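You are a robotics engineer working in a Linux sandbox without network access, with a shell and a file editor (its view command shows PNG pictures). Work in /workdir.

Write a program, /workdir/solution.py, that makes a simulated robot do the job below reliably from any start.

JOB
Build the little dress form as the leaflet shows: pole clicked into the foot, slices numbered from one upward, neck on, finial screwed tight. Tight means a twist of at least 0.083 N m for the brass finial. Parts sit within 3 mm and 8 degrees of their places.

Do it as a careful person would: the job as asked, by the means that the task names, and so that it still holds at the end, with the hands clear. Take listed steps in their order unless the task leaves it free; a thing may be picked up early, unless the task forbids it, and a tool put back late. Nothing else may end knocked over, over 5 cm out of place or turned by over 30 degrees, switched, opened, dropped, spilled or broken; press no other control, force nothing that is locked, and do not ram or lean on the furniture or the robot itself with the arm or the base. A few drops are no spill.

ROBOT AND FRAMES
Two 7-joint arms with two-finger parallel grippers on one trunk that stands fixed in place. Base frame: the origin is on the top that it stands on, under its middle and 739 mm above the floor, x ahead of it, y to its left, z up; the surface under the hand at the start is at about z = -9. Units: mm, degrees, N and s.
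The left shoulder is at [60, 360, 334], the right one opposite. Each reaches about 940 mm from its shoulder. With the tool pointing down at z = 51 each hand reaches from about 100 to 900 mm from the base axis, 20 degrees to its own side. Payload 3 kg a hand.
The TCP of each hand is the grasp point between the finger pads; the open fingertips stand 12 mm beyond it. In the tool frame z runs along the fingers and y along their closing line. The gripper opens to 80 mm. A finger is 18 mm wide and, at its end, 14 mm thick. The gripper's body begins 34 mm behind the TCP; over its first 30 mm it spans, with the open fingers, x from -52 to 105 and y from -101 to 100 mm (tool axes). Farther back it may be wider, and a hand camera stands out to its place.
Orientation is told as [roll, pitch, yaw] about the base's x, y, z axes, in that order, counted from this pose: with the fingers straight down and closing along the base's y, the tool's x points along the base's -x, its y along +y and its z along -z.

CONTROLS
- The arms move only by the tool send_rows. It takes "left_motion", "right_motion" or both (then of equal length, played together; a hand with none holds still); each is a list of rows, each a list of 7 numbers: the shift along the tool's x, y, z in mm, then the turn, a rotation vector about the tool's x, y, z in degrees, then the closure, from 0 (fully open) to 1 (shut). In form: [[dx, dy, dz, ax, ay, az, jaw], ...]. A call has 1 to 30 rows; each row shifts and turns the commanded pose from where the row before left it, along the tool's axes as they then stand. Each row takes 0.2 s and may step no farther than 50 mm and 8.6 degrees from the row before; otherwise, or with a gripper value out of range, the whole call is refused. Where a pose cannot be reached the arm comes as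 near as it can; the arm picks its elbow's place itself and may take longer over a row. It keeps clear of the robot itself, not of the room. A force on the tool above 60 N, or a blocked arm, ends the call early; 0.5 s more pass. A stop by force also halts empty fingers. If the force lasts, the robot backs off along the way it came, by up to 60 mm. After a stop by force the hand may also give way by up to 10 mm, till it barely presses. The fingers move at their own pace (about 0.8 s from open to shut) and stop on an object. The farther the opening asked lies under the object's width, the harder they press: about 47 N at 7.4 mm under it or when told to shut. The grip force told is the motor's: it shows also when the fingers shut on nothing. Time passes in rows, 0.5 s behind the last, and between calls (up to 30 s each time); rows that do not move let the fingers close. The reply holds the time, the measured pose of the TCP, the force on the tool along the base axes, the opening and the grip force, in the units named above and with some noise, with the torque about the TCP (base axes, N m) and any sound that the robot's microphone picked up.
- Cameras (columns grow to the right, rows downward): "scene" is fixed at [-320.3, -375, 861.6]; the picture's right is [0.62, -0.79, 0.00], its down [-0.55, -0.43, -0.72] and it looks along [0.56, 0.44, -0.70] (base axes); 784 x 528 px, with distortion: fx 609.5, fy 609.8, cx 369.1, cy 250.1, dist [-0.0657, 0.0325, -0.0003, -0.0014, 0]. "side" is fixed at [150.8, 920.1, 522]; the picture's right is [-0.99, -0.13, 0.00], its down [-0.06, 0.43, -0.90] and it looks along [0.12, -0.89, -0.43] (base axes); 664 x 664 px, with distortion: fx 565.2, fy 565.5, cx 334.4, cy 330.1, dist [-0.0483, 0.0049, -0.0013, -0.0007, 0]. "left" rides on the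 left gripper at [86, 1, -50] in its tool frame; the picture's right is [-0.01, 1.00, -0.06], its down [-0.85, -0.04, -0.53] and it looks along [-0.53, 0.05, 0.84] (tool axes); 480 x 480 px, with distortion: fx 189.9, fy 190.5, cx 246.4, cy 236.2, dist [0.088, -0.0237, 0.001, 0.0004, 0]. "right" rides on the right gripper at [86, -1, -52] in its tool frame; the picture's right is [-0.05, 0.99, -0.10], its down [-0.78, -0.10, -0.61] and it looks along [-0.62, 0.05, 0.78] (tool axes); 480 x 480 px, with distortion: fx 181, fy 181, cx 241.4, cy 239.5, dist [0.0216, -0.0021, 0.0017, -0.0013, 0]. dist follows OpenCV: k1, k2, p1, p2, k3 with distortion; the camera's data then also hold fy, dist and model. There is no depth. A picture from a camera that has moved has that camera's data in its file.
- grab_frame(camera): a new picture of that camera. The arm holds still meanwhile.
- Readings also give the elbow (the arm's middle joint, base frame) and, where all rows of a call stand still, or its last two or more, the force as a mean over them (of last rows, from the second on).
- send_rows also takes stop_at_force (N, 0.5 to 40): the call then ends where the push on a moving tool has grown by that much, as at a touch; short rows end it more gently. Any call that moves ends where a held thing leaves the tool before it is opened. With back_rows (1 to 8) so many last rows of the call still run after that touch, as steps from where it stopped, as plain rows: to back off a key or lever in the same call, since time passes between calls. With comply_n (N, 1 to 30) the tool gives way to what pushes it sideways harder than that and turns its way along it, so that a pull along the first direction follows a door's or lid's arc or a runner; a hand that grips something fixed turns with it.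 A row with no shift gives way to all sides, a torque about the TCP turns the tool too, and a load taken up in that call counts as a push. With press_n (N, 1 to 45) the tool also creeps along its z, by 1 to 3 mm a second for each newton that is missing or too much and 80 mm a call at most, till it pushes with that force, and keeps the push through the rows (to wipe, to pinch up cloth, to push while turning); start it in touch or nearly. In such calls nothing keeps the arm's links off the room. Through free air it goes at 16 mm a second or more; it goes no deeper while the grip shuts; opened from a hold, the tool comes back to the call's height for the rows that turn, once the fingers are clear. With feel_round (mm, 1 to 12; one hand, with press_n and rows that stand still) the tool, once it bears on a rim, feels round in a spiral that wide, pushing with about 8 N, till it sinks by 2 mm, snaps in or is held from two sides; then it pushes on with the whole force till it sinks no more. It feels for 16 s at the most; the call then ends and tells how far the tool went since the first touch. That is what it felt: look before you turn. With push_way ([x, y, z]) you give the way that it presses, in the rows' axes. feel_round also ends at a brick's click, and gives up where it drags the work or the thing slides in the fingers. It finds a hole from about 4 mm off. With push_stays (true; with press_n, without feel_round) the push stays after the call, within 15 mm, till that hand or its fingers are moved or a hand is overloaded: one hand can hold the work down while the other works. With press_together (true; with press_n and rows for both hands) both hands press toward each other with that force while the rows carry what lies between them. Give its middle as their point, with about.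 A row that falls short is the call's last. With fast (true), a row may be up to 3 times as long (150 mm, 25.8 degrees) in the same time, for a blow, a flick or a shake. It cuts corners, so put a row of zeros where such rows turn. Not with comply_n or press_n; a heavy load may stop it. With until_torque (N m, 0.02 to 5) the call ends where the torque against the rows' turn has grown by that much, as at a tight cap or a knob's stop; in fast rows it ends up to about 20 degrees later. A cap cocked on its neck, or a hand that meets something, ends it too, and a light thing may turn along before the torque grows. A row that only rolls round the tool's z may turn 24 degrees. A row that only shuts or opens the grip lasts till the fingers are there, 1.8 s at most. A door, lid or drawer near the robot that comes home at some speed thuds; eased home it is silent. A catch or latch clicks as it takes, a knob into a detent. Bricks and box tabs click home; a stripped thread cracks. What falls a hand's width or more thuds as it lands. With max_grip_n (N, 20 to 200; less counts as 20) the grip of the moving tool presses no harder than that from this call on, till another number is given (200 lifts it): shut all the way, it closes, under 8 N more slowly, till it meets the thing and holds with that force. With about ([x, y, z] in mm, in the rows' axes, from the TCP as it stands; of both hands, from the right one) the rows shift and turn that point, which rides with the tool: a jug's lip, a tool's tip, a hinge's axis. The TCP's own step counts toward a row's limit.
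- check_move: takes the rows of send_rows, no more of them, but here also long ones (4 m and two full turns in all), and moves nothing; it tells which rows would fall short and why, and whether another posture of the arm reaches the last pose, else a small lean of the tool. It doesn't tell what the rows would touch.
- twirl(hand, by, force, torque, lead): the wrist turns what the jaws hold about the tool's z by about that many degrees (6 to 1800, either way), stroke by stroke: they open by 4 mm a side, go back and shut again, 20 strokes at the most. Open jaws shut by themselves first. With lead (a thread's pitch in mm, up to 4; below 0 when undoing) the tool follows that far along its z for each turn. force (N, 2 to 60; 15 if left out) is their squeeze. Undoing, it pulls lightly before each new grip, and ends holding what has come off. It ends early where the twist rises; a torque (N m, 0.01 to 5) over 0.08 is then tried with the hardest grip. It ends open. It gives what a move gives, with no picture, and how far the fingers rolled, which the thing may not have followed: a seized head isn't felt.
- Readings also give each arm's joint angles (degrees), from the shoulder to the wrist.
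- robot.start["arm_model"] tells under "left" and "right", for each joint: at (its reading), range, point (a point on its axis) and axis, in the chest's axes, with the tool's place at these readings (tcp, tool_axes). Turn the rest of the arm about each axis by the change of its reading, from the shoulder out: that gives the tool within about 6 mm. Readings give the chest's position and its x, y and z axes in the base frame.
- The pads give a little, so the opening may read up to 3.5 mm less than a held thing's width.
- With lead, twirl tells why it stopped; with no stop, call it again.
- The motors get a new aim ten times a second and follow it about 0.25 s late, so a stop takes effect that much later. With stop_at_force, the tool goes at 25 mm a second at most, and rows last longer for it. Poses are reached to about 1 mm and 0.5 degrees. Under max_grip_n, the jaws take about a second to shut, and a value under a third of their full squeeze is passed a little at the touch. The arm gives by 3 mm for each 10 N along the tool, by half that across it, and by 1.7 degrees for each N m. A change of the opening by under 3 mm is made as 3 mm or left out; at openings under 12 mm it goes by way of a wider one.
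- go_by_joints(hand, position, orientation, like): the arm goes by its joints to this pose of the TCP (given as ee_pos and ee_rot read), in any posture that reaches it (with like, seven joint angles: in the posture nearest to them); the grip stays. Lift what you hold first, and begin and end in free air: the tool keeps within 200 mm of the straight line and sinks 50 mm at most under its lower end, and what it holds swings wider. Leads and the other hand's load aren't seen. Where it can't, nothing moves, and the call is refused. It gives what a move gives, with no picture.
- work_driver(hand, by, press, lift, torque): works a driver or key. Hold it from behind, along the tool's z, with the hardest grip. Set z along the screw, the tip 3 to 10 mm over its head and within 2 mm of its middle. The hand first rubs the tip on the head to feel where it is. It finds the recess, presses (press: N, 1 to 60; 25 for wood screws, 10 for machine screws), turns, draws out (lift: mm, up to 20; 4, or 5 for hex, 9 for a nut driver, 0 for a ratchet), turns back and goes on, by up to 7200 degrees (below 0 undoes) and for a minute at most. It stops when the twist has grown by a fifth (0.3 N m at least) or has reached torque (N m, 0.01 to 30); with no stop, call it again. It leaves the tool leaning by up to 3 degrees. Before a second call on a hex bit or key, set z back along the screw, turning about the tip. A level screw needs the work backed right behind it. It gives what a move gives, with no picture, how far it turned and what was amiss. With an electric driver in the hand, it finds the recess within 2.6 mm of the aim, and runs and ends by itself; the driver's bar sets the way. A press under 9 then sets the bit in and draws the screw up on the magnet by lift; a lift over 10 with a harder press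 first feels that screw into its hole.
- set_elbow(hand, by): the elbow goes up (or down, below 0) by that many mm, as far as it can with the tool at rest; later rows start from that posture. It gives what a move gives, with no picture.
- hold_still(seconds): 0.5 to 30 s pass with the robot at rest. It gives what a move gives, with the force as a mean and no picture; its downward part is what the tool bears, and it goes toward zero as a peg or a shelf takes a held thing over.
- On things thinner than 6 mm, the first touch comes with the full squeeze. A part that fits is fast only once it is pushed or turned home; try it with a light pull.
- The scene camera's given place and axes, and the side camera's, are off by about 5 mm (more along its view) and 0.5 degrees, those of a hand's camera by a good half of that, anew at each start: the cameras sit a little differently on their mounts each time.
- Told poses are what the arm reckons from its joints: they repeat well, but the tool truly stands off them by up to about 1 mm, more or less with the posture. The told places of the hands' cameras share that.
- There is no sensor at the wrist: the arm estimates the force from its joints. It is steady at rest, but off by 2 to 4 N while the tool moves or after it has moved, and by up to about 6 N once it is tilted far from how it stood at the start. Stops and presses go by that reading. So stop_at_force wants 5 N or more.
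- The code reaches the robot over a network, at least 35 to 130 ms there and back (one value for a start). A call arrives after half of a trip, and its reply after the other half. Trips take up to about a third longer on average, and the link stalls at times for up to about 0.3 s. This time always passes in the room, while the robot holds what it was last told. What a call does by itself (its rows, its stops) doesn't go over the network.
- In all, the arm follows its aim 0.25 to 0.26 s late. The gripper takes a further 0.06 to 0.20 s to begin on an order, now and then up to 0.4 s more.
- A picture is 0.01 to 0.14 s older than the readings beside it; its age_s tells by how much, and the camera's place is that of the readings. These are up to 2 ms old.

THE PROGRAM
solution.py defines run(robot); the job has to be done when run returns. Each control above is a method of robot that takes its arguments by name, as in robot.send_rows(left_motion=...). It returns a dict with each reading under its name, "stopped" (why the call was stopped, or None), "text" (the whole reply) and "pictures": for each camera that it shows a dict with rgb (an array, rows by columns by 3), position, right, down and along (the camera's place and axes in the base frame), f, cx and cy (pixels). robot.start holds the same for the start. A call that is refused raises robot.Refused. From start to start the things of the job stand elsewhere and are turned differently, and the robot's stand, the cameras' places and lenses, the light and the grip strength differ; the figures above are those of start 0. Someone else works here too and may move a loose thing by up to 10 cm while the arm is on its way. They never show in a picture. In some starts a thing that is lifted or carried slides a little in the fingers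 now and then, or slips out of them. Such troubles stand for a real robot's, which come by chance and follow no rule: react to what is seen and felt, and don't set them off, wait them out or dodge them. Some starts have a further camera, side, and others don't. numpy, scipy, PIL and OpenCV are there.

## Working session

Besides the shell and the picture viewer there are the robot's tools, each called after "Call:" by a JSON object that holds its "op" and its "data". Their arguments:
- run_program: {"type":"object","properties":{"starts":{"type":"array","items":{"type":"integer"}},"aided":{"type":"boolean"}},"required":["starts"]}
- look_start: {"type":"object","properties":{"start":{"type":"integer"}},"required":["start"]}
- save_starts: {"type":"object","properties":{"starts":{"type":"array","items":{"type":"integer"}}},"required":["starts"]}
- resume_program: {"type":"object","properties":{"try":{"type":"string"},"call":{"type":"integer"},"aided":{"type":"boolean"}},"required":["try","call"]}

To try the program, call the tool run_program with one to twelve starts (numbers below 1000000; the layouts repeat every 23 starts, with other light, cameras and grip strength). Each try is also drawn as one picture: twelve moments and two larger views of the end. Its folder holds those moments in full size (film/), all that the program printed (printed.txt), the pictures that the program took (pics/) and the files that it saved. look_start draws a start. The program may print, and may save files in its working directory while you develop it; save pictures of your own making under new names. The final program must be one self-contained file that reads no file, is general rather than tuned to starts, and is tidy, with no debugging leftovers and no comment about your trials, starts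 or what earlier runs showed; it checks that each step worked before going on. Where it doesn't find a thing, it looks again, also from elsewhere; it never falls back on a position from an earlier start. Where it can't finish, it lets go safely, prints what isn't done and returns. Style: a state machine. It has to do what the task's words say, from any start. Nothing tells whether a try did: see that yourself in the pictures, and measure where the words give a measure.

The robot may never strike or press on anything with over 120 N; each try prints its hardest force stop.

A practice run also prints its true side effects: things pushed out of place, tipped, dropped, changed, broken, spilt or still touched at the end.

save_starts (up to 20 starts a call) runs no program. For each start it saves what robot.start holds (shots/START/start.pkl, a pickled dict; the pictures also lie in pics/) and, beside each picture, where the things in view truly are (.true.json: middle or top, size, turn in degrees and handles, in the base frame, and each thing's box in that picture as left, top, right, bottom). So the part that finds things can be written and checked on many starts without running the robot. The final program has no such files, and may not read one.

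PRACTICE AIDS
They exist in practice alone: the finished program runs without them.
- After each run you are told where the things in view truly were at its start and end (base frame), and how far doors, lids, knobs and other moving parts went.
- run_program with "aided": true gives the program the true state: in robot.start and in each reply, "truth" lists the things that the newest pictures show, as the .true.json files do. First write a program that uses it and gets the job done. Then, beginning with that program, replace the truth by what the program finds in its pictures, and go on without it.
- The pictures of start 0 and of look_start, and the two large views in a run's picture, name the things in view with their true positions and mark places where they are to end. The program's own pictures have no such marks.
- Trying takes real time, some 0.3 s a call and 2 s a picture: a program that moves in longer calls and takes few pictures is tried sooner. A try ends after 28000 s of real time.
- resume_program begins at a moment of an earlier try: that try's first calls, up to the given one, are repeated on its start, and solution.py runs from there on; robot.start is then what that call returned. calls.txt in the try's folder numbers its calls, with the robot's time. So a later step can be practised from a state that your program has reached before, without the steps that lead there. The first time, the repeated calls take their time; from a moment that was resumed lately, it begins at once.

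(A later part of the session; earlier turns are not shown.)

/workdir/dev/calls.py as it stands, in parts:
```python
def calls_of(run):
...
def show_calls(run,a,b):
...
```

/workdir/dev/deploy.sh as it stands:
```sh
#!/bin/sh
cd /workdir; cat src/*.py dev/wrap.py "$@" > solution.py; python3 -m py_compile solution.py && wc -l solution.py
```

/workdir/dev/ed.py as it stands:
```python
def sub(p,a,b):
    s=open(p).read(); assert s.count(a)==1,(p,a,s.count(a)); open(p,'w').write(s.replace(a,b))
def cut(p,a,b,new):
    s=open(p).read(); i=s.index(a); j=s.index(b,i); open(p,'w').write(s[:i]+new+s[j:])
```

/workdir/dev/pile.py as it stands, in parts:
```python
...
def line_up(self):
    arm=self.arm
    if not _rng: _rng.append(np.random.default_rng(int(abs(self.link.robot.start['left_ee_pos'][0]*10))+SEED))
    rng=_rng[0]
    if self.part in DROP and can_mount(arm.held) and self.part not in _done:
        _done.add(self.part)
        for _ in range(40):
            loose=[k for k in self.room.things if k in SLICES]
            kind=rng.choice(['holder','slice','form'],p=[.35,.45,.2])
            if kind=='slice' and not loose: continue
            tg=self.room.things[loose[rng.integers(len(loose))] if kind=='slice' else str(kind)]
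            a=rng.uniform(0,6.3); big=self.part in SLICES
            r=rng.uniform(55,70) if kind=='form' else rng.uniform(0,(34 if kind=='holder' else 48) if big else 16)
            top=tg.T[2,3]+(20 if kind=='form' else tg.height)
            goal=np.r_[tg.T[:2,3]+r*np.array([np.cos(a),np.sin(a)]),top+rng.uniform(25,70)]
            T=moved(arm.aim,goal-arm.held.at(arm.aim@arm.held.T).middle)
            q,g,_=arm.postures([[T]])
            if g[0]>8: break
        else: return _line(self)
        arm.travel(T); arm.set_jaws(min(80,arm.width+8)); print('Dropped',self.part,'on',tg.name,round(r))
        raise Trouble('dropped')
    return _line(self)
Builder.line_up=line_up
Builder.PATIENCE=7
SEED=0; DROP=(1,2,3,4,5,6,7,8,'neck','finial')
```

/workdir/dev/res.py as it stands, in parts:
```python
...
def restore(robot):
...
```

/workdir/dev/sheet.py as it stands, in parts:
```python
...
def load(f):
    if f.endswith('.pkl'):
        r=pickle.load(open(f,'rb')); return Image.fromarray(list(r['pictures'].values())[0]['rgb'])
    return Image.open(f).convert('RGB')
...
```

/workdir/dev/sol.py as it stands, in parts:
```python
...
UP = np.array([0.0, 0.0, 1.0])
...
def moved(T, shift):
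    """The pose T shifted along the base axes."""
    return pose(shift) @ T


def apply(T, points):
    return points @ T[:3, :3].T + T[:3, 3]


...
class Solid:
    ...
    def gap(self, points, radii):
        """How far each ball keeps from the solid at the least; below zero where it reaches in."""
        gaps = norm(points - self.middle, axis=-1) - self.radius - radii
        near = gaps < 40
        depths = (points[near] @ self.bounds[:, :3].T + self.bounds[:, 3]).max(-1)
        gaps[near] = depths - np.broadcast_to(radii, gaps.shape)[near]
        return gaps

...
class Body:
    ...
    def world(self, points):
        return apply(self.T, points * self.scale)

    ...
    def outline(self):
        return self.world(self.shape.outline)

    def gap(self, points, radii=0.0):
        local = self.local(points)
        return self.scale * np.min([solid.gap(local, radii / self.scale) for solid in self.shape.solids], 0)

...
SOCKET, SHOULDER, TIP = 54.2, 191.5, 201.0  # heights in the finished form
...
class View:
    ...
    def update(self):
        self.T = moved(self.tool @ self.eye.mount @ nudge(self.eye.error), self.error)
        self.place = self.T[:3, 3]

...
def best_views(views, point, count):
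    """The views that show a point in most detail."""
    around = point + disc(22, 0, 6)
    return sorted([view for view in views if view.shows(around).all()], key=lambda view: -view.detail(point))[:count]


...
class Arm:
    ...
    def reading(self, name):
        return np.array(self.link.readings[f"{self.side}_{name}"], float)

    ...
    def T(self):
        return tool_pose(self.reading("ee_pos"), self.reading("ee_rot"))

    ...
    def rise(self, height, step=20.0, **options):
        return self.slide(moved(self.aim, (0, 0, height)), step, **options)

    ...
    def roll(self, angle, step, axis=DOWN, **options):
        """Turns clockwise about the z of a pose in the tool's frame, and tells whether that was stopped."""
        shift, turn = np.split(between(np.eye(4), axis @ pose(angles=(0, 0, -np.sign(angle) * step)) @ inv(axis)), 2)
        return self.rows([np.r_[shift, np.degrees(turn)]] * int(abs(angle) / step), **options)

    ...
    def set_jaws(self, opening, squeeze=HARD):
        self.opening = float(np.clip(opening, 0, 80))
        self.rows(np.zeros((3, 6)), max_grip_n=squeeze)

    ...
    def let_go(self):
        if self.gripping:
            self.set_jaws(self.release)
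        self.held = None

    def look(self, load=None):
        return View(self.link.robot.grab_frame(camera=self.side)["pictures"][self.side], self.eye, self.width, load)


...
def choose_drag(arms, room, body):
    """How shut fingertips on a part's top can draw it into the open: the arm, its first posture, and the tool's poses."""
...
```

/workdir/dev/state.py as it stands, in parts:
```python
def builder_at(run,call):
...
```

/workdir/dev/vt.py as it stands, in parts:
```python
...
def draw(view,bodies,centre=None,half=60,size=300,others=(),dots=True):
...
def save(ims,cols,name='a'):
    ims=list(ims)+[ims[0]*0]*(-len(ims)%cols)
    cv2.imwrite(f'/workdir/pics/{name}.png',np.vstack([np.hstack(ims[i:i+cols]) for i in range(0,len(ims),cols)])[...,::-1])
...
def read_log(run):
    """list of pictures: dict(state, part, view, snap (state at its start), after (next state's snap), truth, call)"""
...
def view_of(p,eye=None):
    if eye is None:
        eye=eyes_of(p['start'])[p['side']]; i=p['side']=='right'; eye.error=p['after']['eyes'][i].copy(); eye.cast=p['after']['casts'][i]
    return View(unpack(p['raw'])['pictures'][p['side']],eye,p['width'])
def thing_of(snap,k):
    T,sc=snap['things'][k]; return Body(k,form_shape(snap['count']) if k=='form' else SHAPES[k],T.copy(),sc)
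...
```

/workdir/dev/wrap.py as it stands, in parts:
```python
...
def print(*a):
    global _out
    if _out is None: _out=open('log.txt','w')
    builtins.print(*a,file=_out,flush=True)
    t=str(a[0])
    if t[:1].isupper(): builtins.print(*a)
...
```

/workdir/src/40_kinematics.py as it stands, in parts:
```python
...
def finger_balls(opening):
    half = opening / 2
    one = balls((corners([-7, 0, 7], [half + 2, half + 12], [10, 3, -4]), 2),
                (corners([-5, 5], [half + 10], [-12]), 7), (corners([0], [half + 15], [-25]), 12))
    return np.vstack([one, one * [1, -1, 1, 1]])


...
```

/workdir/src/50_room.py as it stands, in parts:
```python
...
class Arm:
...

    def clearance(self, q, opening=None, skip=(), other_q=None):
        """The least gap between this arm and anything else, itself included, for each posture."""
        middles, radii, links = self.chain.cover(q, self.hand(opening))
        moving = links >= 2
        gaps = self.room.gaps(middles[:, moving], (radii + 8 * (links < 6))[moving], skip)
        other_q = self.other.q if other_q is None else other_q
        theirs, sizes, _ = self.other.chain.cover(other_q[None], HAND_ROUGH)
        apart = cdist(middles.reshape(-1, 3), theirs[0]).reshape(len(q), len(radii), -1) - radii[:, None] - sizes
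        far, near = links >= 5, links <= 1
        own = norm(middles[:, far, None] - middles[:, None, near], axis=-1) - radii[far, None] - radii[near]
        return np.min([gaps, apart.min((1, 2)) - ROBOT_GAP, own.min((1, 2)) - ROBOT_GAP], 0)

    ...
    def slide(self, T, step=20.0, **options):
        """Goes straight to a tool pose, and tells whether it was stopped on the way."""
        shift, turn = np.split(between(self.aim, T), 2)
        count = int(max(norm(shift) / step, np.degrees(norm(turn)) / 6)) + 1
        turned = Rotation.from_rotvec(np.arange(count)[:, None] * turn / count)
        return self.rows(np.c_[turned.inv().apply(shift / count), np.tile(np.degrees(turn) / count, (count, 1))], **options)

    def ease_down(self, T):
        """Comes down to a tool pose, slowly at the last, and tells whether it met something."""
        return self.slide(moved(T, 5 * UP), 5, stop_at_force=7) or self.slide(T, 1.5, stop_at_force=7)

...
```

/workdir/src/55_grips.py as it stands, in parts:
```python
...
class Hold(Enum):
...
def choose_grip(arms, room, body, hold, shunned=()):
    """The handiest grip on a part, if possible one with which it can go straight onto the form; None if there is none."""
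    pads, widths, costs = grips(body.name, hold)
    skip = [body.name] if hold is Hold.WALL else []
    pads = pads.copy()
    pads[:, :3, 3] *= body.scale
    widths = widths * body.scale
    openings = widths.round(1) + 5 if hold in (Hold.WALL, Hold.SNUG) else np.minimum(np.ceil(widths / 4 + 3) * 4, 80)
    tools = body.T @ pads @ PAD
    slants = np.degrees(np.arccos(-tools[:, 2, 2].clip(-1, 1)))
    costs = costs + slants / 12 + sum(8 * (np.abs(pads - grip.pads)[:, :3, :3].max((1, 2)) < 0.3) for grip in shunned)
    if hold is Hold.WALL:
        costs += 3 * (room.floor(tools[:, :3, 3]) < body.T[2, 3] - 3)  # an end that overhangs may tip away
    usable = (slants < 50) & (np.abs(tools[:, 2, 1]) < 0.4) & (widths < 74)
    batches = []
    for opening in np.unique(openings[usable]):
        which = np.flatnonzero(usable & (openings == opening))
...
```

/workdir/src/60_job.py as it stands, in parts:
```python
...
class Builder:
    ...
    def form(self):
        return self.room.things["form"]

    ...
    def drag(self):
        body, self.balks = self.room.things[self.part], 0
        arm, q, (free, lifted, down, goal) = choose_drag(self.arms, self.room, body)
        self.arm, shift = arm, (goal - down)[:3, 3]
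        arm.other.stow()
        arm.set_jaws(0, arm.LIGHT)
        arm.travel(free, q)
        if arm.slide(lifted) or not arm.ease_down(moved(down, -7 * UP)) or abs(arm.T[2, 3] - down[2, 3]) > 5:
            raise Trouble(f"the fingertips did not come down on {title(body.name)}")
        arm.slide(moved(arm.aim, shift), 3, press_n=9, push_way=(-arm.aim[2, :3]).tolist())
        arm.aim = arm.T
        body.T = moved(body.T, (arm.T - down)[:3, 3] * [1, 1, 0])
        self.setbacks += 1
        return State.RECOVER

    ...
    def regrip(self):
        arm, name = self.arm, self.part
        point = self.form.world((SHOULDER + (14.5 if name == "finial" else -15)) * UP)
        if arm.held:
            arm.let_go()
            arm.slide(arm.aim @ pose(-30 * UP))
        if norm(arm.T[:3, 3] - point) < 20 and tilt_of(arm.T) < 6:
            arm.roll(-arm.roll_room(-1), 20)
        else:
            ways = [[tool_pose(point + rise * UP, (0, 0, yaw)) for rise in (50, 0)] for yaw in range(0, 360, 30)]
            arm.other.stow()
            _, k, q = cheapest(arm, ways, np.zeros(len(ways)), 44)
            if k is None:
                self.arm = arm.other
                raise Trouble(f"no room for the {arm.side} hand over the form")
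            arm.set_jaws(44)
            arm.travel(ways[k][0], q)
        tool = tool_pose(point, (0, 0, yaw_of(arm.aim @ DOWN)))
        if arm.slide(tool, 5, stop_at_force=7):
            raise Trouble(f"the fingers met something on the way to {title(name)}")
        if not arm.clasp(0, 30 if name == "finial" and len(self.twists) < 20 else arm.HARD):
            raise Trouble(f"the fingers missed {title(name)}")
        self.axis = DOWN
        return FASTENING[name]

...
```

```bash
cd /workdir; ./py <<'E'
for run,c,n in (('085_start1162',693,7),('085_start1162',724,7),('085_start1165',1060,'finial'),('085_start1165',1068,'finial'),('085_start1165',1026,'finial')):
    B=builder_at(run,c+1); b=B.room.things[n]
    arm,q,w=choose_drag(B.arms,B.room,b)
    print(run,c,'mid',b.middle,'top %.1f'%b.world(b.shape.points)[:,2].max(),'down',w[2][:3,3],'shift',(w[3]-w[2])[:3,3], 'in board',apply(inv(B.room.board),b.middle),'leaflet',apply(inv(B.room.things['leaflet'].T),b.middle))
    show_calls(run,c+4,c+5)
ims=[]
for run,a,b,n in (('085_start1162',670,694,7),('085_start1165',1036,1061,'finial')):
    P=[p for p in read_log(run) if a<p['call']<b]
    body=thing_of(P[0]['after'],n); V=[view_of(p) for p in P]
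    for v in best_views(V,body.middle,4):
        c=body.middle; ims.append(draw(v,[body],c,110*v.focal[0]/((c-v.place)@v.T[:3,2]),300,dots=False))
save(ims,4)
E
```

```text
085_start1162 693 mid [ 380.53 -150.88   22.31] top 45.2 down [ 376.43 -147.45   44.82] shift [12.94 48.3   0.  ] in board [ 69.7  -75.81  26.22] leaflet [-100.06 -103.25   30.49]
697 drag send_r l (2, [0.0, 0.0, 30.0, 0.0, 0.0, 0.0], 1.0)  [377.0, -148.0, 77.1] [0.0, -15.9, 140.0] F [-0.7, -1.7, 0.9] Tz -0.03 w 0.0   t 1453.1
698 drag send_r l (7, [9.4, 0.0, 32.7, 0.0, 0.0, 0.0], 1.0) {'stop_at_force': 7} [376.1, -147.3, 52.3] [0.0, -15.9, 140.0] F [-1.1, -1.7, -0.1] Tz -0.2 w 0.0 stopped in row 7 (left hand):   t 1455.1
085_start1162 724 mid [ 380.23 -150.85   22.61] top 45.4 down [ 376.14 -147.41   45.13] shift [12.94 48.3   0.  ] in board [ 69.43 -76.17  26.02] leaflet [-100.28 -103.33   29.25]
728 drag send_r l (2, [0.0, -0.0, 30.0, 0.0, 0.0, 0.0], 1.0)  [376.7, -147.8, 78.0] [0.2, -15.9, 140.1] F [-0.4, -0.3, 2.2] Tz -0.18 w 0.0   t 1537.8
729 drag send_r l (7, [9.4, 0.0, 32.7, 0.0, 0.0, 0.0], 1.0) {'stop_at_force': 7} [376.0, -147.5, 51.6] [0.2, -15.9, 140.1] F [-1.4, -1.3, 0.4] Tz -0.02 w 0.0 stopped in row 7 (left hand):   t 1539.8
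085_start1165 1060 mid [ 534.27 -182.3     1.92] top 20.4 down [ 537.68 -175.05   19.93] shift [-12.94  48.3    0.  ] in board [ 156.63 -156.06    5.28] leaflet [ -12.52 -155.74    7.88]
1064 drag send_r r (7, [9.4, 0.0, 32.7, 0.0, 0.0, 0.0], 1.0) {'stop_at_force': 7} [537.6, -175.3, 32.6] [0.0, -15.8, 0.1] F [-1.3, 1.4, -0.7] Tz 0.08 w 0.0 stopped in row 6 (right hand):  t 2268.1
1065 recover hold_s r  {'seconds': 1} [537.6, -175.4, 32.8] [0.0, -15.8, 0.1] F [-1.4, 1.3, -0.8] Tz 0.09 w 0.0   t 2269.7
085_start1165 1068 mid [ 531.8  -181.97    3.81] top 22.3 down [ 535.2  -174.73   21.83] shift [-12.94  48.3    0.  ] in board [ 154.19 -155.55    7.18] leaflet [ -14.96 -155.23    9.78]
1072 drag send_r r (7, [9.4, 0.0, 32.7, 0.0, 0.0, 0.0], 1.0) {'stop_at_force': 7} [535.5, -174.5, 31.1] [0.0, -15.7, 0.1] F [-0.8, 1.5, -0.9] Tz 0.13 w 0.0 stopped in row 7 (right hand):  t 2281.6
1073 recover hold_s r  {'seconds': 1} [535.4, -174.5, 31.1] [0.0, -15.8, 0.1] F [-0.9, 1.5, -1.1] Tz 0.13 w 0.0   t 2283.2
085_start1165 1026 mid [ 463.4  -140.19   35.48] top 49.9 down [ 463.4  -140.19   61.48] shift [ 43.3 -25.    0. ] in board [  89.19 -108.68   39.53] leaflet [ -79.98 -108.48   42.72]
1030 drag send_r l (7, [0.0, -0.0, 34.0, 0.0, 0.0, -0.0], 1.0) {'stop_at_force': 7} [464.3, -141.0, 61.5] [0.3, 0.1, 140.1] F [1.5, 0.2, 4.3] Tz -0.15 w 0.0   t 2194.7
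1031 drag send_r l (4, [0.0, -0.0, 5.0, 0.0, 0.0, -0.0], 1.0) {'stop_at_force': 7} [464.3, -141.2, 61.6] [0.1, 0.2, 140.1] F [2.1, -0.5, 1.8] Tz -0.22 w 0.0 stopped in row 4 (left hand):   t 2196.1
```

View /workdir/pics/a.png

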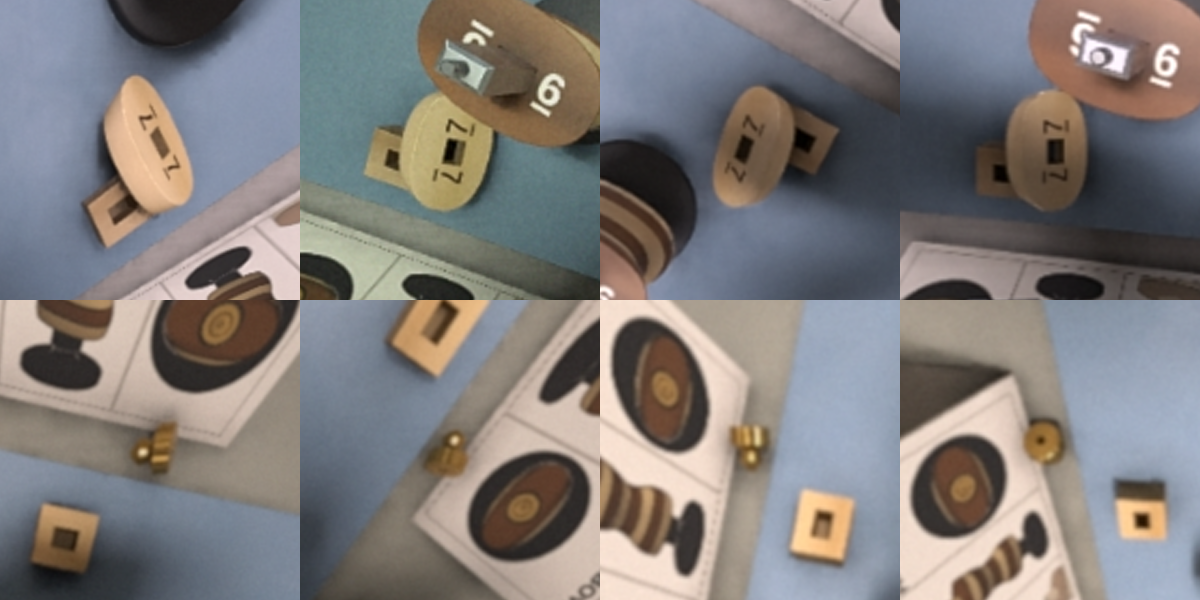

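```bash
cd /workdir; cut -c1-200 dev/mkresume.py; sed -n '/^def finger_balls/,/^$/p' src/40_kinematics.py; python3 - <<'E'
exec(open('dev/ed.py').read())
sub('src/55_grips.py','''    pads[:, :3, 3] *= body.scale
''','''    pads[:, :3, 3] *= body.scale
    if hold in (Hold.SIDES, Hold.SNUG) and body.outline[:, 2].min() > room.board[2, 3] + 10:
        pads[:, :3, 3] += 2.5 * body.T[2, :3]  # the fingertips stay clear of the thing that it lies on
''')
sub('src/60_job.py','''        if arm.slide(lifted) or not arm.ease_down(moved(down, -7 * UP)) or abs(arm.T[2, 3] - down[2, 3]) > 5:
''','''        if arm.slide(lifted) or not arm.ease_down(moved(down, -7 * UP)) or not arm.touches(body):
''')
sub('src/50_room.py','''    def clearance(self, q,''','''    def touches(self, body):
        """Whether the fingers are about as near to a body as to bear on it."""
        fingers = finger_balls(self.width)
        return body.gap(apply(self.T, fingers[:, :3]), fingers[:, 3]).min() < 5

    def clearance(self, q,''')
E
```

```text
# ./py RUN CALL STATE < dev/mkresume.py  -> dev/res.py
import base64
run,call,state=sys.argv[1],int(sys.argv[2]),sys.argv[3]
C=calls_of(run); st=dict(C[0][2]); st['pictures']={k:{a:b for a,b in p.items() if a!='rgb'} for k,p in st['pictures'].items()}; st.pop('truth',None)
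name,snap=C[call+1][3]; rd={}
for c in C[1:call+1]:
    if not isinstance(c[2],str) and c[0]!='grab_frame': rd={k:v for k,v in c[2].items() if k not in('pictures','truth')}
print('snapshot of',name,'count',snap['count'],'first call of it:',min(i for i in range(1,len(C)) if C[i][3][1] is snap))
open('/workdir/dev/res.py','w').write(f'''
import base64
_ST,_SNAP,_RD=pickle.loads(base64.b64decode({base64.b64encode(pickle.dumps((st,snap,rd)))!r}))
def restore(robot):
    spy=Spy(robot); spy.start=_ST; spy.n={call}; spy.put(('start',{{}},{{**_ST,'pictures':{{k:{{**p,'rgb':cv2.imencode('.png',np.zeros((2,2,3),'u1'))[1]}} for k,p in _ST['pictures'].items()}}}}))
    b=Builder(spy); s=_SNAP; b.link.readings.update(_RD); b.count=s['count']; b.surveys=s['surveys']; b.way=s['way']
    b.room.furnish(s['board'],s['scale'])
    b.room.things={{k:Body(k,form_shape(b.count) if k=='form' else SHAPES[k],T,sc) for k,(T,sc) in s['things'].items() if not isinstance(k,tuple)}}
    for a,e,c,(aim,o) in zip(b.arms,s['eyes'],s['casts'],s['aims']): a.eye.error,a.eye.cast,a.aim,a.opening=e,c,aim,o
    b.arm=b.arms[s['arm']=='right']
    if s['held']: b.arm.held=Body(s['held'][0],SHAPES[s['held'][0]],s['held'][1],s['scale'])
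    return b
def run(robot):
    try: restore(robot).run(State.{state})
    except Exception: print(traceback.format_exc())
''')
def finger_balls(opening):
    half = opening / 2
    one = balls((corners([-7, 0, 7], [half + 2, half + 12], [10, 3, -4]), 2),
                (corners([-5, 5], [half + 10], [-12]), 7), (corners([0], [half + 15], [-25]), 12))
    return np.vstack([one, one * [1, -1, 1, 1]])
```

```bash
cd /workdir; ./py 085_start1157 774 INSPECT < dev/mkresume.py; cat > dev/cling.py <<'E'
def run(robot):
    b=restore(robot); a=b.arm
    def say(t): print('S',t,a.reading('ee_pos'),a.reading('wrist_force'),a.width); a.look()
    a.let_go(); low=a.aim; say('open')
    print('Stopped',a.rise(25,5,stop_at_force=8)); say('up')
    a.slide(low,5); say('down')
    a.set_jaws(80); say('wide')
    s=a.rise(25,5,stop_at_force=8); print('Stopped',s); say('up')
    if s:
        a.slide(low,5); a.roll(12,4); a.roll(-12,4); say('rolled')
        s=a.rise(25,5,stop_at_force=8); print('Stopped',s); say('up')
E
dev/deploy.sh dev/res.py dev/cling.py
```

```text
snapshot of inspect count 8 first call of it: 775
2206 solution.py
```

Call:
{"op": "resume_program", "data": {"try": "085_start1157", "call": 774, "aided": true}}

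```text
start 1157: the program ran to its end; ended at 1667 s after 10 calls; force stops 0; side effects: none; picture: runs/086_start1157/film.png
truly, at the start (base frame, mm): iron foot middle [307.0, 40.0, 26.0], turned -170.0 degrees; number one slice middle [277.0, 342.0, 5.0], turned 60.0 degrees; number two slice middle [208.0, 218.0, 4.0], turned -52.0 degrees; number three slice middle [179.0, -4.0, 3.0], turned 53.0 degrees; number four slice middle [460.0, 181.0, 5.0], turned -128.0 degrees; number five slice middle [345.0, 194.0, 5.0], turned 109.0 degrees; number six slice middle [286.0, -239.0, 5.0], turned 53.0 degrees; number seven slice middle [430.0, 83.0, 5.0], turned 13.0 degrees; number eight slice middle [462.0, -284.0, 5.0], turned -9.0 degrees; wooden neck middle [349.0, 286.0, 6.0], turned 134.0 degrees; flat pole middle [428.0, -97.0, 90.0], turned 84.0 degrees; brass finial middle [492.0, 289.0, 12.0], turned 50.0 degrees; leaflet middle [609.0, -12.0, 124.0], turned -97.0 degrees
truly, at the end (base frame, mm): iron foot middle [307.0, 40.0, 26.0], turned -170.0 degrees; number one slice middle [308.0, 40.0, 63.0], turned 10.0 degrees; number two slice middle [307.0, 39.0, 79.0], turned 12.0 degrees; number three slice middle [502.0, -101.0, 15.0], turned 86.0 degrees; number four slice middle [464.0, -169.0, 5.0], turned -165.0 degrees; number five slice middle [448.0, -406.0, -1.0], turned -177.0 degrees; number six slice middle [307.0, 39.0, 95.0], turned -168.0 degrees; number seven slice middle [307.0, 39.0, 111.0], turned 11.0 degrees; number eight slice middle [479.0, 126.0, 5.0], turned 164.0 degrees; wooden neck middle [349.0, 286.0, 6.0], turned 134.0 degrees; flat pole middle [307.0, 40.0, 122.0], turned -170.0 degrees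; brass finial middle [492.0, 288.0, 12.0], turned 50.0 degrees; blue work board middle [346.0, 22.0, 7.0], turned -96.0 degrees; leaflet middle [610.0, -12.0, 124.0], turned -96.0 degrees
S open [305.9  38.5 280.3] [1.2 0.2 2.1] 60.7
Stopped False
S up [305.8  38.6 305.5] [ 0.8 -0.2  1.4] 60.7
S down [305.9  38.7 280.4] [1.  0.1 2.4] 60.7
S wide [305.8  38.7 280.5] [0.9 0.1 2.4] 79.7
Stopped False
S up [305.9  38.8 305.1] [ 0.1 -0.2  1. ] 79.7
```

```bash
cd /workdir; python3 - <<'E'
exec(open('dev/ed.py').read())
sub('src/60_job.py','''        arm.let_go()
        arm.rise(form.world((TIP + (50 if self.part == "finial" else 34)) * UP)[2] - arm.aim[2, 3])
''','''        arm.let_go()
        low, height = arm.aim, form.world((TIP + (50 if self.part == "finial" else 34)) * UP)[2] - arm.aim[2, 3]
        if arm.rise(height, 5, stop_at_force=9):  # the part clings to a finger, and the form would come up with it
            arm.slide(low, 5)
            arm.set_jaws(80)
            arm.rise(height, 5)
''')
s=open('dev/pile.py').read()
s=s.replace("p=[.35,.45,.2]","p=[.3,.2,.5]").replace("r=rng.uniform(55,70) if kind=='form' else rng.uniform(0,","r=rng.uniform(45,110) if kind=='form' else rng.uniform(18*big,")
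s=s.replace("(20 if kind=='form' else tg.height)","(165 if kind=='form' else tg.height)").replace("SEED=0","SEED=1").replace("PATIENCE=7","PATIENCE=10")
open('dev/pile.py','w').write(s)
E
dev/deploy.sh dev/pile.py
```

```text
2211 solution.py
```

Call:
{"op": "run_program", "data": {"starts": [1155,1158,1159,1161], "aided": true}}

```text
start 1155: the program ran to its end; ended at 2259 s after 1137 calls; force stops 0; side effects: none; picture: runs/087_start1155/film.png
truly, at the start (base frame, mm): iron foot middle [307.0, 14.0, 25.0], turned -3.0 degrees; number one slice middle [318.0, -149.0, 5.0], turned 116.0 degrees; number two slice middle [219.0, 213.0, 4.0], turned -68.0 degrees; number three slice middle [188.0, -55.0, 5.0], turned 86.0 degrees; number four slice middle [444.0, 29.0, 5.0], turned 82.0 degrees; number five slice middle [360.0, 224.0, 5.0], turned 136.0 degrees; number six slice middle [215.0, -251.0, 5.0], turned 22.0 degrees; number seven slice middle [393.0, 142.0, 5.0], turned -112.0 degrees; number eight slice middle [418.0, -277.0, 5.0], turned -64.0 degrees; wooden neck middle [312.0, 322.0, 6.0], turned -63.0 degrees; flat pole middle [411.0, -100.0, 85.0], turned 81.0 degrees; brass finial middle [447.0, 311.0, 12.0], turned 13.0 degrees; leaflet middle [601.0, -25.0, 125.0], turned -99.0 degrees; blue work board middle [339.0, 16.0, 7.0], turned -99.0 degrees
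truly, at the end (base frame, mm): iron foot middle [308.0, 16.0, 25.0], turned -41.0 degrees; number one slice middle [308.0, 16.0, 60.0], turned 136.0 degrees; number two slice middle [308.0, 16.0, 75.0], turned 140.0 degrees; number three slice middle [308.0, 16.0, 90.0], turned 140.0 degrees; number four slice middle [308.0, 15.0, 104.0], turned -40.0 degrees; number five slice middle [308.0, 15.0, 119.0], turned 140.0 degrees; number six slice middle [308.0, 15.0, 134.0], turned -40.0 degrees; number seven slice middle [308.0, 16.0, 149.0], turned 140.0 degrees; number eight slice middle [308.0, 16.0, 164.0], turned 139.0 degrees; wooden neck middle [308.0, 16.0, 180.0], turned -41.0 degrees; flat pole middle [308.0, 16.0, 115.0], turned 139.0 degrees; brass finial middle [308.0, 16.0, 205.0], turned 62.0 degrees
Dropped 1 on form 81
LINE_UP: dropped
FETCH: slice 2 did not come up
Dropped 2 on form 85
LINE_UP: dropped
FETCH: slice 3 did not come up
Dropped 3 on form 90
LINE_UP: dropped
FETCH: the hand was stopped on the way down to slice 3
Dropped 4 on holder 19
LINE_UP: dropped
Dropped 5 on form 104
LINE_UP: dropped
SURVEY: slice 5 is neither in its place nor to be seen elsewhere
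Dropped 6 on form 85
LINE_UP: dropped
Dropped 7 on holder 27
LINE_UP: dropped
SURVEY: slice 8 is neither in its place nor to be seen elsewhere
Dropped 8 on holder 27
LINE_UP: dropped
Dropped neck on holder 3
LINE_UP: dropped
Dropped finial on form 98
LINE_UP: dropped
The finial has taken a twist of at least 0.22 N m.
The dress form is built.

start 1158: the program ran to its end; ended at 2055 s after 1038 calls; force stops 0; side effects: none; picture: runs/087_start1158/film.png
truly, at the start (base frame, mm): iron foot middle [319.0, -173.0, 30.0], turned 97.0 degrees; number one slice middle [301.0, -433.0, 11.0], turned -165.0 degrees; number two slice middle [269.0, -29.0, 11.0], turned -153.0 degrees; number three slice middle [138.0, -161.0, 5.0], turned 48.0 degrees; number four slice middle [502.0, 149.0, 9.0], turned -53.0 degrees; number five slice middle [437.0, -164.0, 11.0], turned 178.0 degrees; number six slice middle [341.0, -289.0, 11.0], turned -96.0 degrees; number seven slice middle [412.0, 4.0, 11.0], turned -170.0 degrees; number eight slice middle [457.0, -404.0, 11.0], turned 176.0 degrees; wooden neck middle [424.0, 162.0, 12.0], turned 83.0 degrees; flat pole middle [426.0, -254.0, 90.0], turned -92.0 degrees; brass finial middle [207.0, 158.0, 15.0], turned -2.0 degrees; leaflet middle [594.0, -145.0, 130.0], turned -93.0 degrees; blue work board middle [340.0, -150.0, 12.0], turned -92.0 degrees
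truly, at the end (base frame, mm): 
Dropped 1 on form 74
LINE_UP: dropped
Dropped 2 on form 86
LINE_UP: dropped
Dropped 3 on holder 24
LINE_UP: dropped
Dropped 4 on form 98
LINE_UP: dropped
Dropped 5 on form 96
LINE_UP: dropped
Dropped 6 on form 45
LINE_UP: dropped
SET_DOWN: the left arm was stopped on its way: stopped (left hand): the arm was blocked (hand on something outside); the commanded pose is now the measured one
Dropped 7 on form 100
LINE_UP: dropped
Dropped 8 on form 51
LINE_UP: dropped
Dropped neck on form 62
LINE_UP: dropped
DRAG: no hand can get at the neck
DRAG: no hand can get at the neck
DRAG: no hand can get at the neck
DRAG: no hand can get at the neck
DRAG: no hand can get at the neck
DRAG: no hand can get at the neck
DRAG: no hand can get at the neck
DRAG: no hand can get at the neck
DRAG: no hand can get at the neck
DRAG: no hand can get at the neck
Not done: the neck, the finial

start 1159: the program ran to its end; ended at 1262 s after 687 calls; force stops 0; side effects: none; picture: runs/087_start1159/film.png
truly, at the start (base frame, mm): iron foot middle [382.0, -170.0, 26.0], turned -93.0 degrees; number one slice middle [446.0, 27.0, 6.0], turned 91.0 degrees; number two slice middle [265.0, -166.0, 6.0], turned 117.0 degrees; number three slice middle [229.0, 67.0, 6.0], turned 104.0 degrees; number four slice middle [383.0, 218.0, 1.0], turned -24.0 degrees; number five slice middle [381.0, -287.0, 6.0], turned -14.0 degrees; number six slice middle [369.0, -36.0, 6.0], turned -115.0 degrees; number seven slice middle [406.0, -413.0, 6.0], turned -3.0 degrees; number eight slice middle [559.0, -432.0, 5.0], turned 19.0 degrees; wooden neck middle [453.0, 104.0, 7.0], turned 129.0 degrees; flat pole middle [476.0, -249.0,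 86.0], turned -86.0 degrees; brass finial middle [281.0, 173.0, 11.0], turned -40.0 degrees; leaflet middle [636.0, -98.0, 126.0], turned -84.0 degrees; blue work board middle [375.0, -156.0, 8.0], turned -84.0 degrees
truly, at the end (base frame, mm): iron foot middle [383.0, -170.0, 26.0], turned -93.0 degrees; number one slice middle [383.0, -170.0, 61.0], turned 87.0 degrees; number two slice middle [383.0, -170.0, 76.0], turned -92.0 degrees; number three slice middle [382.0, -169.0, 91.0], turned 87.0 degrees; number four slice middle [383.0, -170.0, 106.0], turned 85.0 degrees; number five slice middle [383.0, -170.0, 121.0], turned 87.0 degrees; number six slice middle [274.0, -207.0, 6.0], turned -113.0 degrees; number seven slice middle [406.0, -413.0, 6.0], turned -3.0 degrees; number eight slice middle [559.0, -432.0, 5.0], turned 19.0 degrees; wooden neck middle [453.0, 104.0, 7.0], turned 129.0 degrees; flat pole middle [383.0, -170.0, 116.0], turned 87.0 degrees; brass finial middle [282.0, 173.0, 11.0], turned -40.0 degrees
Dropped 1 on form 55
LINE_UP: dropped
Dropped 2 on form 78
LINE_UP: dropped
Dropped 3 on form 57
LINE_UP: dropped
FETCH: slice 3 did not come up
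FETCH: slice 3 did not come up
Dropped 4 on 8 22
LINE_UP: dropped
Dropped 5 on form 99
LINE_UP: dropped
Dropped 6 on form 107
LINE_UP: dropped
LINE_UP: no clear way for the right arm
LINE_UP: no clear way for the right arm
SET_DOWN: no clear way for the right arm
LINE_UP: no clear way for the right arm
LINE_UP: no clear way for the right arm
SET_DOWN: no clear way for the right arm
LINE_UP: no clear way for the right arm
LINE_UP: no clear way for the right arm
SET_DOWN: no clear way for the right arm
LINE_UP: no clear way for the right arm
Not done: slice 6, slice 7, slice 8, the neck, the finial

start 1161: the program ran to its end; ended at 2013 s after 1070 calls; force stops 1, the hardest at 72 N; side effects: none; picture: runs/087_start1161/film.png
truly, at the start (base frame, mm): iron foot middle [343.0, -45.0, 27.0], turned -171.0 degrees; number one slice middle [334.0, 76.0, 6.0], turned 137.0 degrees; number two slice middle [204.0, 91.0, 6.0], turned -121.0 degrees; number three slice middle [196.0, -92.0, 4.0], turned -113.0 degrees; number four slice middle [396.0, 290.0, 6.0], turned -101.0 degrees; number five slice middle [450.0, -6.0, 6.0], turned -115.0 degrees; number six slice middle [383.0, -226.0, 6.0], turned 121.0 degrees; number seven slice middle [523.0, -337.0, 6.0], turned -112.0 degrees; number eight slice middle [276.0, -320.0, 6.0], turned 44.0 degrees; wooden neck middle [454.0, 175.0, 7.0], turned 111.0 degrees; flat pole middle [462.0, -162.0, 91.0], turned 95.0 degrees; brass finial middle [412.0, 183.0, 13.0], turned 108.0 degrees; leaflet middle [622.0, -43.0, 125.0], turned -84.0 degrees; blue work board middle [358.0, -62.0, 8.0], turned -85.0 degrees
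truly, at the end (base frame, mm): iron foot middle [344.0, -42.0, 27.0], turned -179.0 degrees; number one slice middle [345.0, -43.0, 64.0], turned -179.0 degrees; number two slice middle [344.0, -43.0, 80.0], turned -179.0 degrees; number three slice middle [344.0, -43.0, 96.0], turned -179.0 degrees; number four slice middle [344.0, -43.0, 112.0], turned 1.0 degrees; number five slice middle [344.0, -42.0, 128.0], turned 1.0 degrees; number six slice middle [344.0, -42.0, 143.0], turned -179.0 degrees; number seven slice middle [345.0, -43.0, 159.0], turned 1.0 degrees; number eight slice middle [344.0, -42.0, 175.0], turned -179.0 degrees; wooden neck middle [344.0, -42.0, 192.0], turned -179.0 degrees; flat pole middle [344.0, -42.0, 123.0], turned -179.0 degrees; brass finial middle [344.0, -42.0, 218.0], turned 99.0 degrees
FETCH: slice 1 did not come up
Dropped 1 on form 70
LINE_UP: dropped
Dropped 2 on holder 24
LINE_UP: dropped
Dropped 3 on form 92
LINE_UP: dropped
Dropped 4 on holder 28
LINE_UP: dropped
Dropped 5 on 6 28
LINE_UP: dropped
Dropped 6 on holder 25
LINE_UP: dropped
Dropped 7 on holder 24
LINE_UP: dropped
SET_DOWN: the right arm was stopped on its way: stopped (right hand): the force on the tool passed its limit at 72 N (the readings are from after the stop); the commanded pose is now the measured one
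FETCH: slice 8 did not come up
Dropped 8 on holder 32
LINE_UP: dropped
Dropped neck on form 106
LINE_UP: dropped
Dropped finial on holder 0
LINE_UP: dropped
The finial has taken a twist of at least 0.19 N m.
The dress form is built.
```

```bash
cd /workdir; f(){ grep -v "^   slice\|^   guess\|^   load\|^   reads" runs/$1/log.txt | grep -B$3 -A$4 -m1 "$2" | cut -c1-190; echo ....; }; f 087_start1158 "^SET_DOWN" 6 2; f 087_start1158 "^DRAG" 5 0; f 087_start1159 "^LINE_UP: no clear" 12 2; f 087_start1161 "^SET_DOWN" 6 2; grep "guess neck" runs/087_start1158/log.txt | tail -3
```

```text
   held left [15.81 -2.96 -8.85] [-171.6  -25.4  159.8] w 49.1 tool [232.6 -76.3  78.5] [ -0.4 -26.7  25.1]
line_up 6 call 498 pic 127 t 966.4
   held left [15.81 -2.96 -8.85] [-171.6  -25.4  159.8] w 49.1 tool [232.6 -76.3  78.5] [ -0.4 -26.7  25.1]
   hover off [ -85.55   92.7  -139.98] form [ 318.86 -173.36    5.43] 98.2 [[319.0, -173.0, 30.0], 97.0]
set_down 6 call 498 pic 127 t 966.4
   ! 500 go_by_joints ['the left wrist leant on something, up to 27 N', 'stopped (left hand): the arm was blocked (hand on something outside); the commanded pose i']
SET_DOWN: the left arm was stopped on its way: stopped (left hand): the arm was blocked (hand on something outside); the commanded pose is now the measured one
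recover 6 call 500 pic 127 t 982.4
   ! 501 hold_still ['the left wrist leant on something, up to 12 N']
....
   mounted neck [0.21, 0.17] None
   eyes [array([-0.5 , -0.28, -0.53]), array([-2.23,  2.36, -5.3 ])] scale 0.987 cpu 13 {'finial': 20, 'neck': 180}
   err mean [-173.15 -204.9   -32.88] max [345.67 409.43  65.85]
fetch neck call 793 pic 205 t 1526.6
drag neck call 793 pic 205 t 1526.6
DRAG: no hand can get at the neck
....
Dropped 6 on form 107
LINE_UP: dropped
recover 6 call 550 pic 139 t 1064.4
survey 6 call 553 pic 139 t 1068.5
   eyes [array([ 3.88,  0.55, -1.98]), array([-1.49, -0.06,  2.88])] scale 1.001 cpu 15 {8: 5, 'finial': 18}
   err mean [-0.08 -0.09 -0.05] max [0.97 0.46 0.36]
fetch 6 call 576 pic 149 t 1109.2
   recognise 6 0.98
   held right [  2.13   0.1  -14.12] [   0.4   17.7 -179.9] w 53.0 tool [ 273.6 -214.1   74.3] [   0.2   18.2 -112.6]
line_up 6 call 589 pic 151 t 1152.3
   held right [  2.13   0.1  -14.12] [   0.4   17.7 -179.9] w 53.0 tool [ 273.6 -214.1   74.3] [   0.2   18.2 -112.6]
   hover off [-108.08  -44.   -141.09] form [ 382.68 -169.81    0.15] 87.5 [[383.0, -170.0, 26.0], -93.0]
LINE_UP: no clear way for the right arm
recover 6 call 589 pic 151 t 1152.3
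line_up 6 call 591 pic 151 t 1166.5
....
   !refused 550 go_by_joints it found no way there; nothing moved
   !refused 551 go_by_joints it found no way there; nothing moved
   !refused 553 go_by_joints it found no way there; nothing moved
   !refused 554 go_by_joints it found no way there; nothing moved
   !refused 555 go_by_joints it found no way there; nothing moved
   ! 557 go_by_joints ['stopped (right hand): the force on the tool passed its limit at 72 N (the readings are fro']
SET_DOWN: the right arm was stopped on its way: stopped (right hand): the force on the tool passed its limit at 72 N (the readings are from after the stop); the commanded pose is now the mea
recover 7 call 557 pic 139 t 1065.8
line_up 7 call 559 pic 139 t 1068.5
....
   guess neck [  79.08 -246.22    7.05] [0.69, 0.92]
   guess neck [  78.92 -246.37    6.9 ] [0.75, 0.94]
   guess neck [  78.87 -245.8     6.66] [0.73, 0.93]
```

```bash
cd /workdir; ./py <<'E'
def hop(run,c):
    C=calls_of(run); B=builder_at(run,c); a=B.arm; kw=C[c][1]; r=C[c][2]
    q0=a.q; q1=np.array(kw['like']); qs=np.array(r[a.side+'_joint angles'])
    print('from',q0,a.T[:3,3],a.reading('ee_rot')); print('to  ',q1.round(1),np.round(kw['position']),np.round(kw['orientation'])); print('stop',qs,r[a.side+'_ee_pos'],r[a.side+'_ee_rot'],r[a.side+'_wrist_force']); print('share',((qs-q0)/(q1-q0)).round(2))
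    s=np.linspace(0,1,21); print('clear',a.clearance(q0+s[:,None]*(q1-q0)).round()); print('at stop',why(a,qs[None],None))
show_calls('087_start1158',499,503); hop('087_start1158',500)
show_calls('087_start1161',546,558); hop('087_start1161',557)
E
```

```text
499 set_down go_by_ l   [232.6, -76.4, 188.7] [0.1, 0.1, 25.1] F [-0.9, 0.9, -0.4] Tz 0.03 w 49.1   t 979.3
500 set_down go_by_ l   [251.3, 30.4, 87.7] [0.8, 52.4, -71.4] F [-0.2, 1.3, -0.5] Tz 0.23 w 48.9 stopped (left hand): the arm w  t 982.4
501 recover hold_s l  {'seconds': 1} [251.2, 30.5, 87.7] [0.8, 52.4, -71.4] F [-0.3, 1.2, -0.6] Tz 0.23 w 48.9   t 984.0
502 recover send_r l (3, [35.7, 0.4, -27.5, -0.0, -0.0, 0.0], 0.47)  [249.4, 31.7, 132.4] [0.9, 52.4, -71.2] F [1.9, 1.3, -1.1] Tz 0.28 w 48.9   t 985.2
503 set_down go_by_ l   [308.5, 11.3, 242.5] [-0.1, 0.0, -71.4] F [0.1, 0.3, -0.4] Tz -0.12 w 48.9   t 992.6
from [ 51.1   0.   17.3 142.5   0.3  37.6  93.3] [232.6 -76.4 188.7] [ 0.1  0.1 25.1]
to   [ 70.9  39.4   0.  119.5 -38.2  99.9 -11.8] [299.  86.  88.] [ 10.  83. -99.]
stop [ 54.6  28.7   8.9 121.1 -10.5  83.1  -0.8] [251.3, 30.4, 87.7] [0.8, 52.4, -71.4] [-0.2, 1.3, -0.5]
share [0.18 0.73 0.49 0.93 0.28 0.73 0.9 ]
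clear [39. 38. 40. 40. 41. 40. 40. 40. 41. 40. 40. 35. 30. 27. 25. 24. 20. 15. 14. 14. 16.]
at stop [(-21, 'form', 5, [310.0, -152.0, 236.0]), (29, 'board', 6, [247.0, 34.0, 30.0])]
546 fetch send_r r (2, [0.0, 0.0, -30.0, 0.0, -0.0, 0.0], 0.42)  [371.7, -167.9, 71.2] [-0.3, -26.9, 63.1] F [1.1, 0.0, -1.8] Tz -0.04 w 56.3   t 1052.0
547 fetch pic {'camera': 'right'}
548 go_by_joints REFUSED it found no way there; nothing moved
549 set_down go_by_ r   [372.0, -168.2, 121.3] [0.0, -27.1, 63.0] F [0.2, -1.3, -0.8] Tz -0.07 w 56.3   t 1058.8
550 go_by_joints REFUSED it found no way there; nothing moved
551 go_by_joints REFUSED it found no way there; nothing moved
552 set_down go_by_ r   [371.8, -168.5, 171.2] [-0.1, -27.1, 63.0] F [1.4, -1.3, -2.0] Tz 0.12 w 56.3   t 1060.7
553 go_by_joints REFUSED it found no way there; nothing moved
554 go_by_joints REFUSED it found no way there; nothing moved
555 go_by_joints REFUSED it found no way there; nothing moved
556 set_down go_by_ r   [362.8, -118.1, 221.9] [-0.1, -27.2, 63.0] F [-0.2, -0.3, -2.2] Tz -0.02 w 56.3   t 1062.9
557 set_down go_by_ r   [348.4, -166.4, 117.6] [10.2, 31.4, 8.6] F [1.0, -0.3, -3.3] Tz 0.07 w 56.0 stopped (right hand): the forc  t 1065.8
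558 recover hold_s r  {'seconds': 1} [348.6, -166.8, 117.8] [10.1, 31.2, 8.5] F [0.5, -0.5, -3.8] Tz 0.0 w 56.0   t 1067.3
from [ 43.4 -23.2  -0.5 168.6  45.4  12.4 -62.8] [ 362.8 -118.1  221.9] [ -0.1 -27.2  63. ]
to   [  1.3  33.1   0.  135.2  38.8  91.8   6.4] [ 314. -223.   81.] [  7.  83. -30.]
stop [ 22.1   5.5   3.7 147.4  22.3  56.6   3. ] [348.4, -166.4, 117.6] [10.2, 31.4, 8.6] [1.0, -0.3, -3.3]
share [0.51 0.51 8.4  0.63 3.52 0.56 0.95]
clear [30. 33. 29. 21. 24. 27. 29. 28. 30. 35. 34. 32. 34. 41. 40. 41. 41. 42. 42. 41. 42.]
at stop [(9, 'form', 6, [375.0, -80.0, 164.0]), (40, 'leaflet', 6, [335.0, -147.0, 143.0])]
```

```bash
cd /workdir; cat > dev/hops.py <<'E'
import glob,os
from multiprocessing import Pool
def one(f):
    run=f.split('/')[1]; out=[]
    try: C=calls_of(run)
    except Exception: return out
    if C[0] is None: return out
    rd=dict(C[0][2]); fresh=False
    for i in range(1,len(C)):
        name,kw,r,st=C[i]
        if name=='go_by_joints' and 'like' in kw and i>1:
            s=kw['hand']; ok=not isinstance(r,str)
            out.append(dict(run=run,i=i,state=st[0],side=s,q0=rd[s+'_joint angles'],p0=rd[s+'_ee_pos'],r0=rd[s+'_ee_rot'],like=kw['like'],p1=kw['position'],r1=kw['orientation'],
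                 q1=r[s+'_joint angles'] if ok else None,dt=r['clock']-rd['clock'] if ok else None,stop=r['stopped'] if ok else None,text=r['text'][:0] if ok else r,
                 extra=[l for l in r['text'].split('\n') if not l.startswith(('left_','right_','chest','clock'))] if ok else None,prev=C[i-1][0],model=C[0][2]['arm_model'][s],oq=rd[('left' if s=='right' else 'right')+'_joint angles']))
        if not isinstance(r,str): rd.update({k:v for k,v in r.items() if k!='pictures'})
    return out
F=[f for f in sorted(glob.glob('runs/*/log.pkl')) if int(f[5:8])>=40]
H=sum(Pool(4).map(one,F),[]); pickle.dump(H,open('dev/hops.pkl','wb')); print(len(F),len(H))
E
./py < dev/hops.py; ./py <<'E'
import collections,re
H=pickle.load(open('dev/hops.pkl','rb'))
print(collections.Counter(re.sub(r'[-\d.]+','#',l)[:110] for h in H for l in h['extra'] or []).most_common(12))
print(collections.Counter(h['text'][:80] for h in H if h['q1'] is None))
ok=[h for h in H if h['q1'] is not None and not h['stop']]
d=np.array([np.abs(np.subtract(h['q1'],h['like'])).max() for h in ok]); print(np.percentile(d,[50,90,99,99.9,100]),(d>5).sum())
for h in [h for h,x in zip(ok,d) if x>5][:12]: print(h['run'],h['i'],h['state'],np.round(h['like']),np.round(h['q1']))
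E
```

```text
122 10300
[('stops so far: #', 482), ('head pan, tilt: [#, #]', 296), ('hardest press of base, trunk or arm so far: # N', 265), ('stops so far: #, the hardest at # N', 221), ('stopped (right hand): the held thing left the tool; the commanded pose is now the measured one', 14), ('heard: thud', 11), ('stopped (left hand): the held thing left the tool; the commanded pose is now the measured one', 6), ('the left wrist leant on something, up to # N', 1), ('stopped (left hand): the arm was blocked (hand on something outside); the commanded pose is now the measured o', 1), ('stopped (right hand): the force on the tool passed its limit at # N (the readings are from after the stop); th', 1)]
Counter({'it found no way there; nothing moved': 156})
[ 1.2   3.7   9.87 19.66 25.73] 586
040_start1 183 line_up [  62.   -7.    0.  132.    1.   55. -100.] [  56.   -7.    6.  132.    1.   55. -101.]
040_start1 184 line_up [ 66.   0.   0. 132.   1.  48. -96.] [ 57.   0.   9. 132.   0.  48. -96.]
040_start1 217 fetch [ 23.   2.   0. 166.  -0.  12. -67.] [ 18.   2.   5. 166.  -2.  12. -65.]
040_start1 295 survey [ 49.  -7.   0. 135.  13.  70.  29.] [ 43.  -7.   7. 135.  13.  70.  29.]
040_start1 337 fetch [-23.  -1.   0. 171. -56.  10. -60.] [-12.  -0. -11. 171. -56.  10. -61.]
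040_start1 400 line_up [ 56.   4.   0. 128.  -1.  48.  75.] [ 46.   4.  10. 128.  -2.  48.  76.]
040_start1 488 survey [ 40.  -6.   0. 135.  17.  64.  43.] [ 35.  -6.   6. 135.  17.  64.  43.]
040_start1 492 survey [ 51.  -2.   0. 132. -11.  82. -16.] [ 45.  -2.   6. 132. -11.  82. -16.]
040_start1 514 survey [ 39.  -5.   0. 132.  16.  65.  46.] [ 33.  -6.   6. 132.  17.  65.  46.]
040_start1 606 survey [ 37.  -9.   0. 137.  12.  73.  25.] [ 31.  -9.   5. 136.  13.  74.  24.]
040_start1 636 survey [ 51.   7.   0. 118. -22.  84. -32.] [ 46.   7.   6. 118. -22.  84. -31.]
040_start1 674 survey [ 49.   6.   0. 119. -12.  85. -19.] [ 42.   6.   8. 119. -12.  86. -18.]
```

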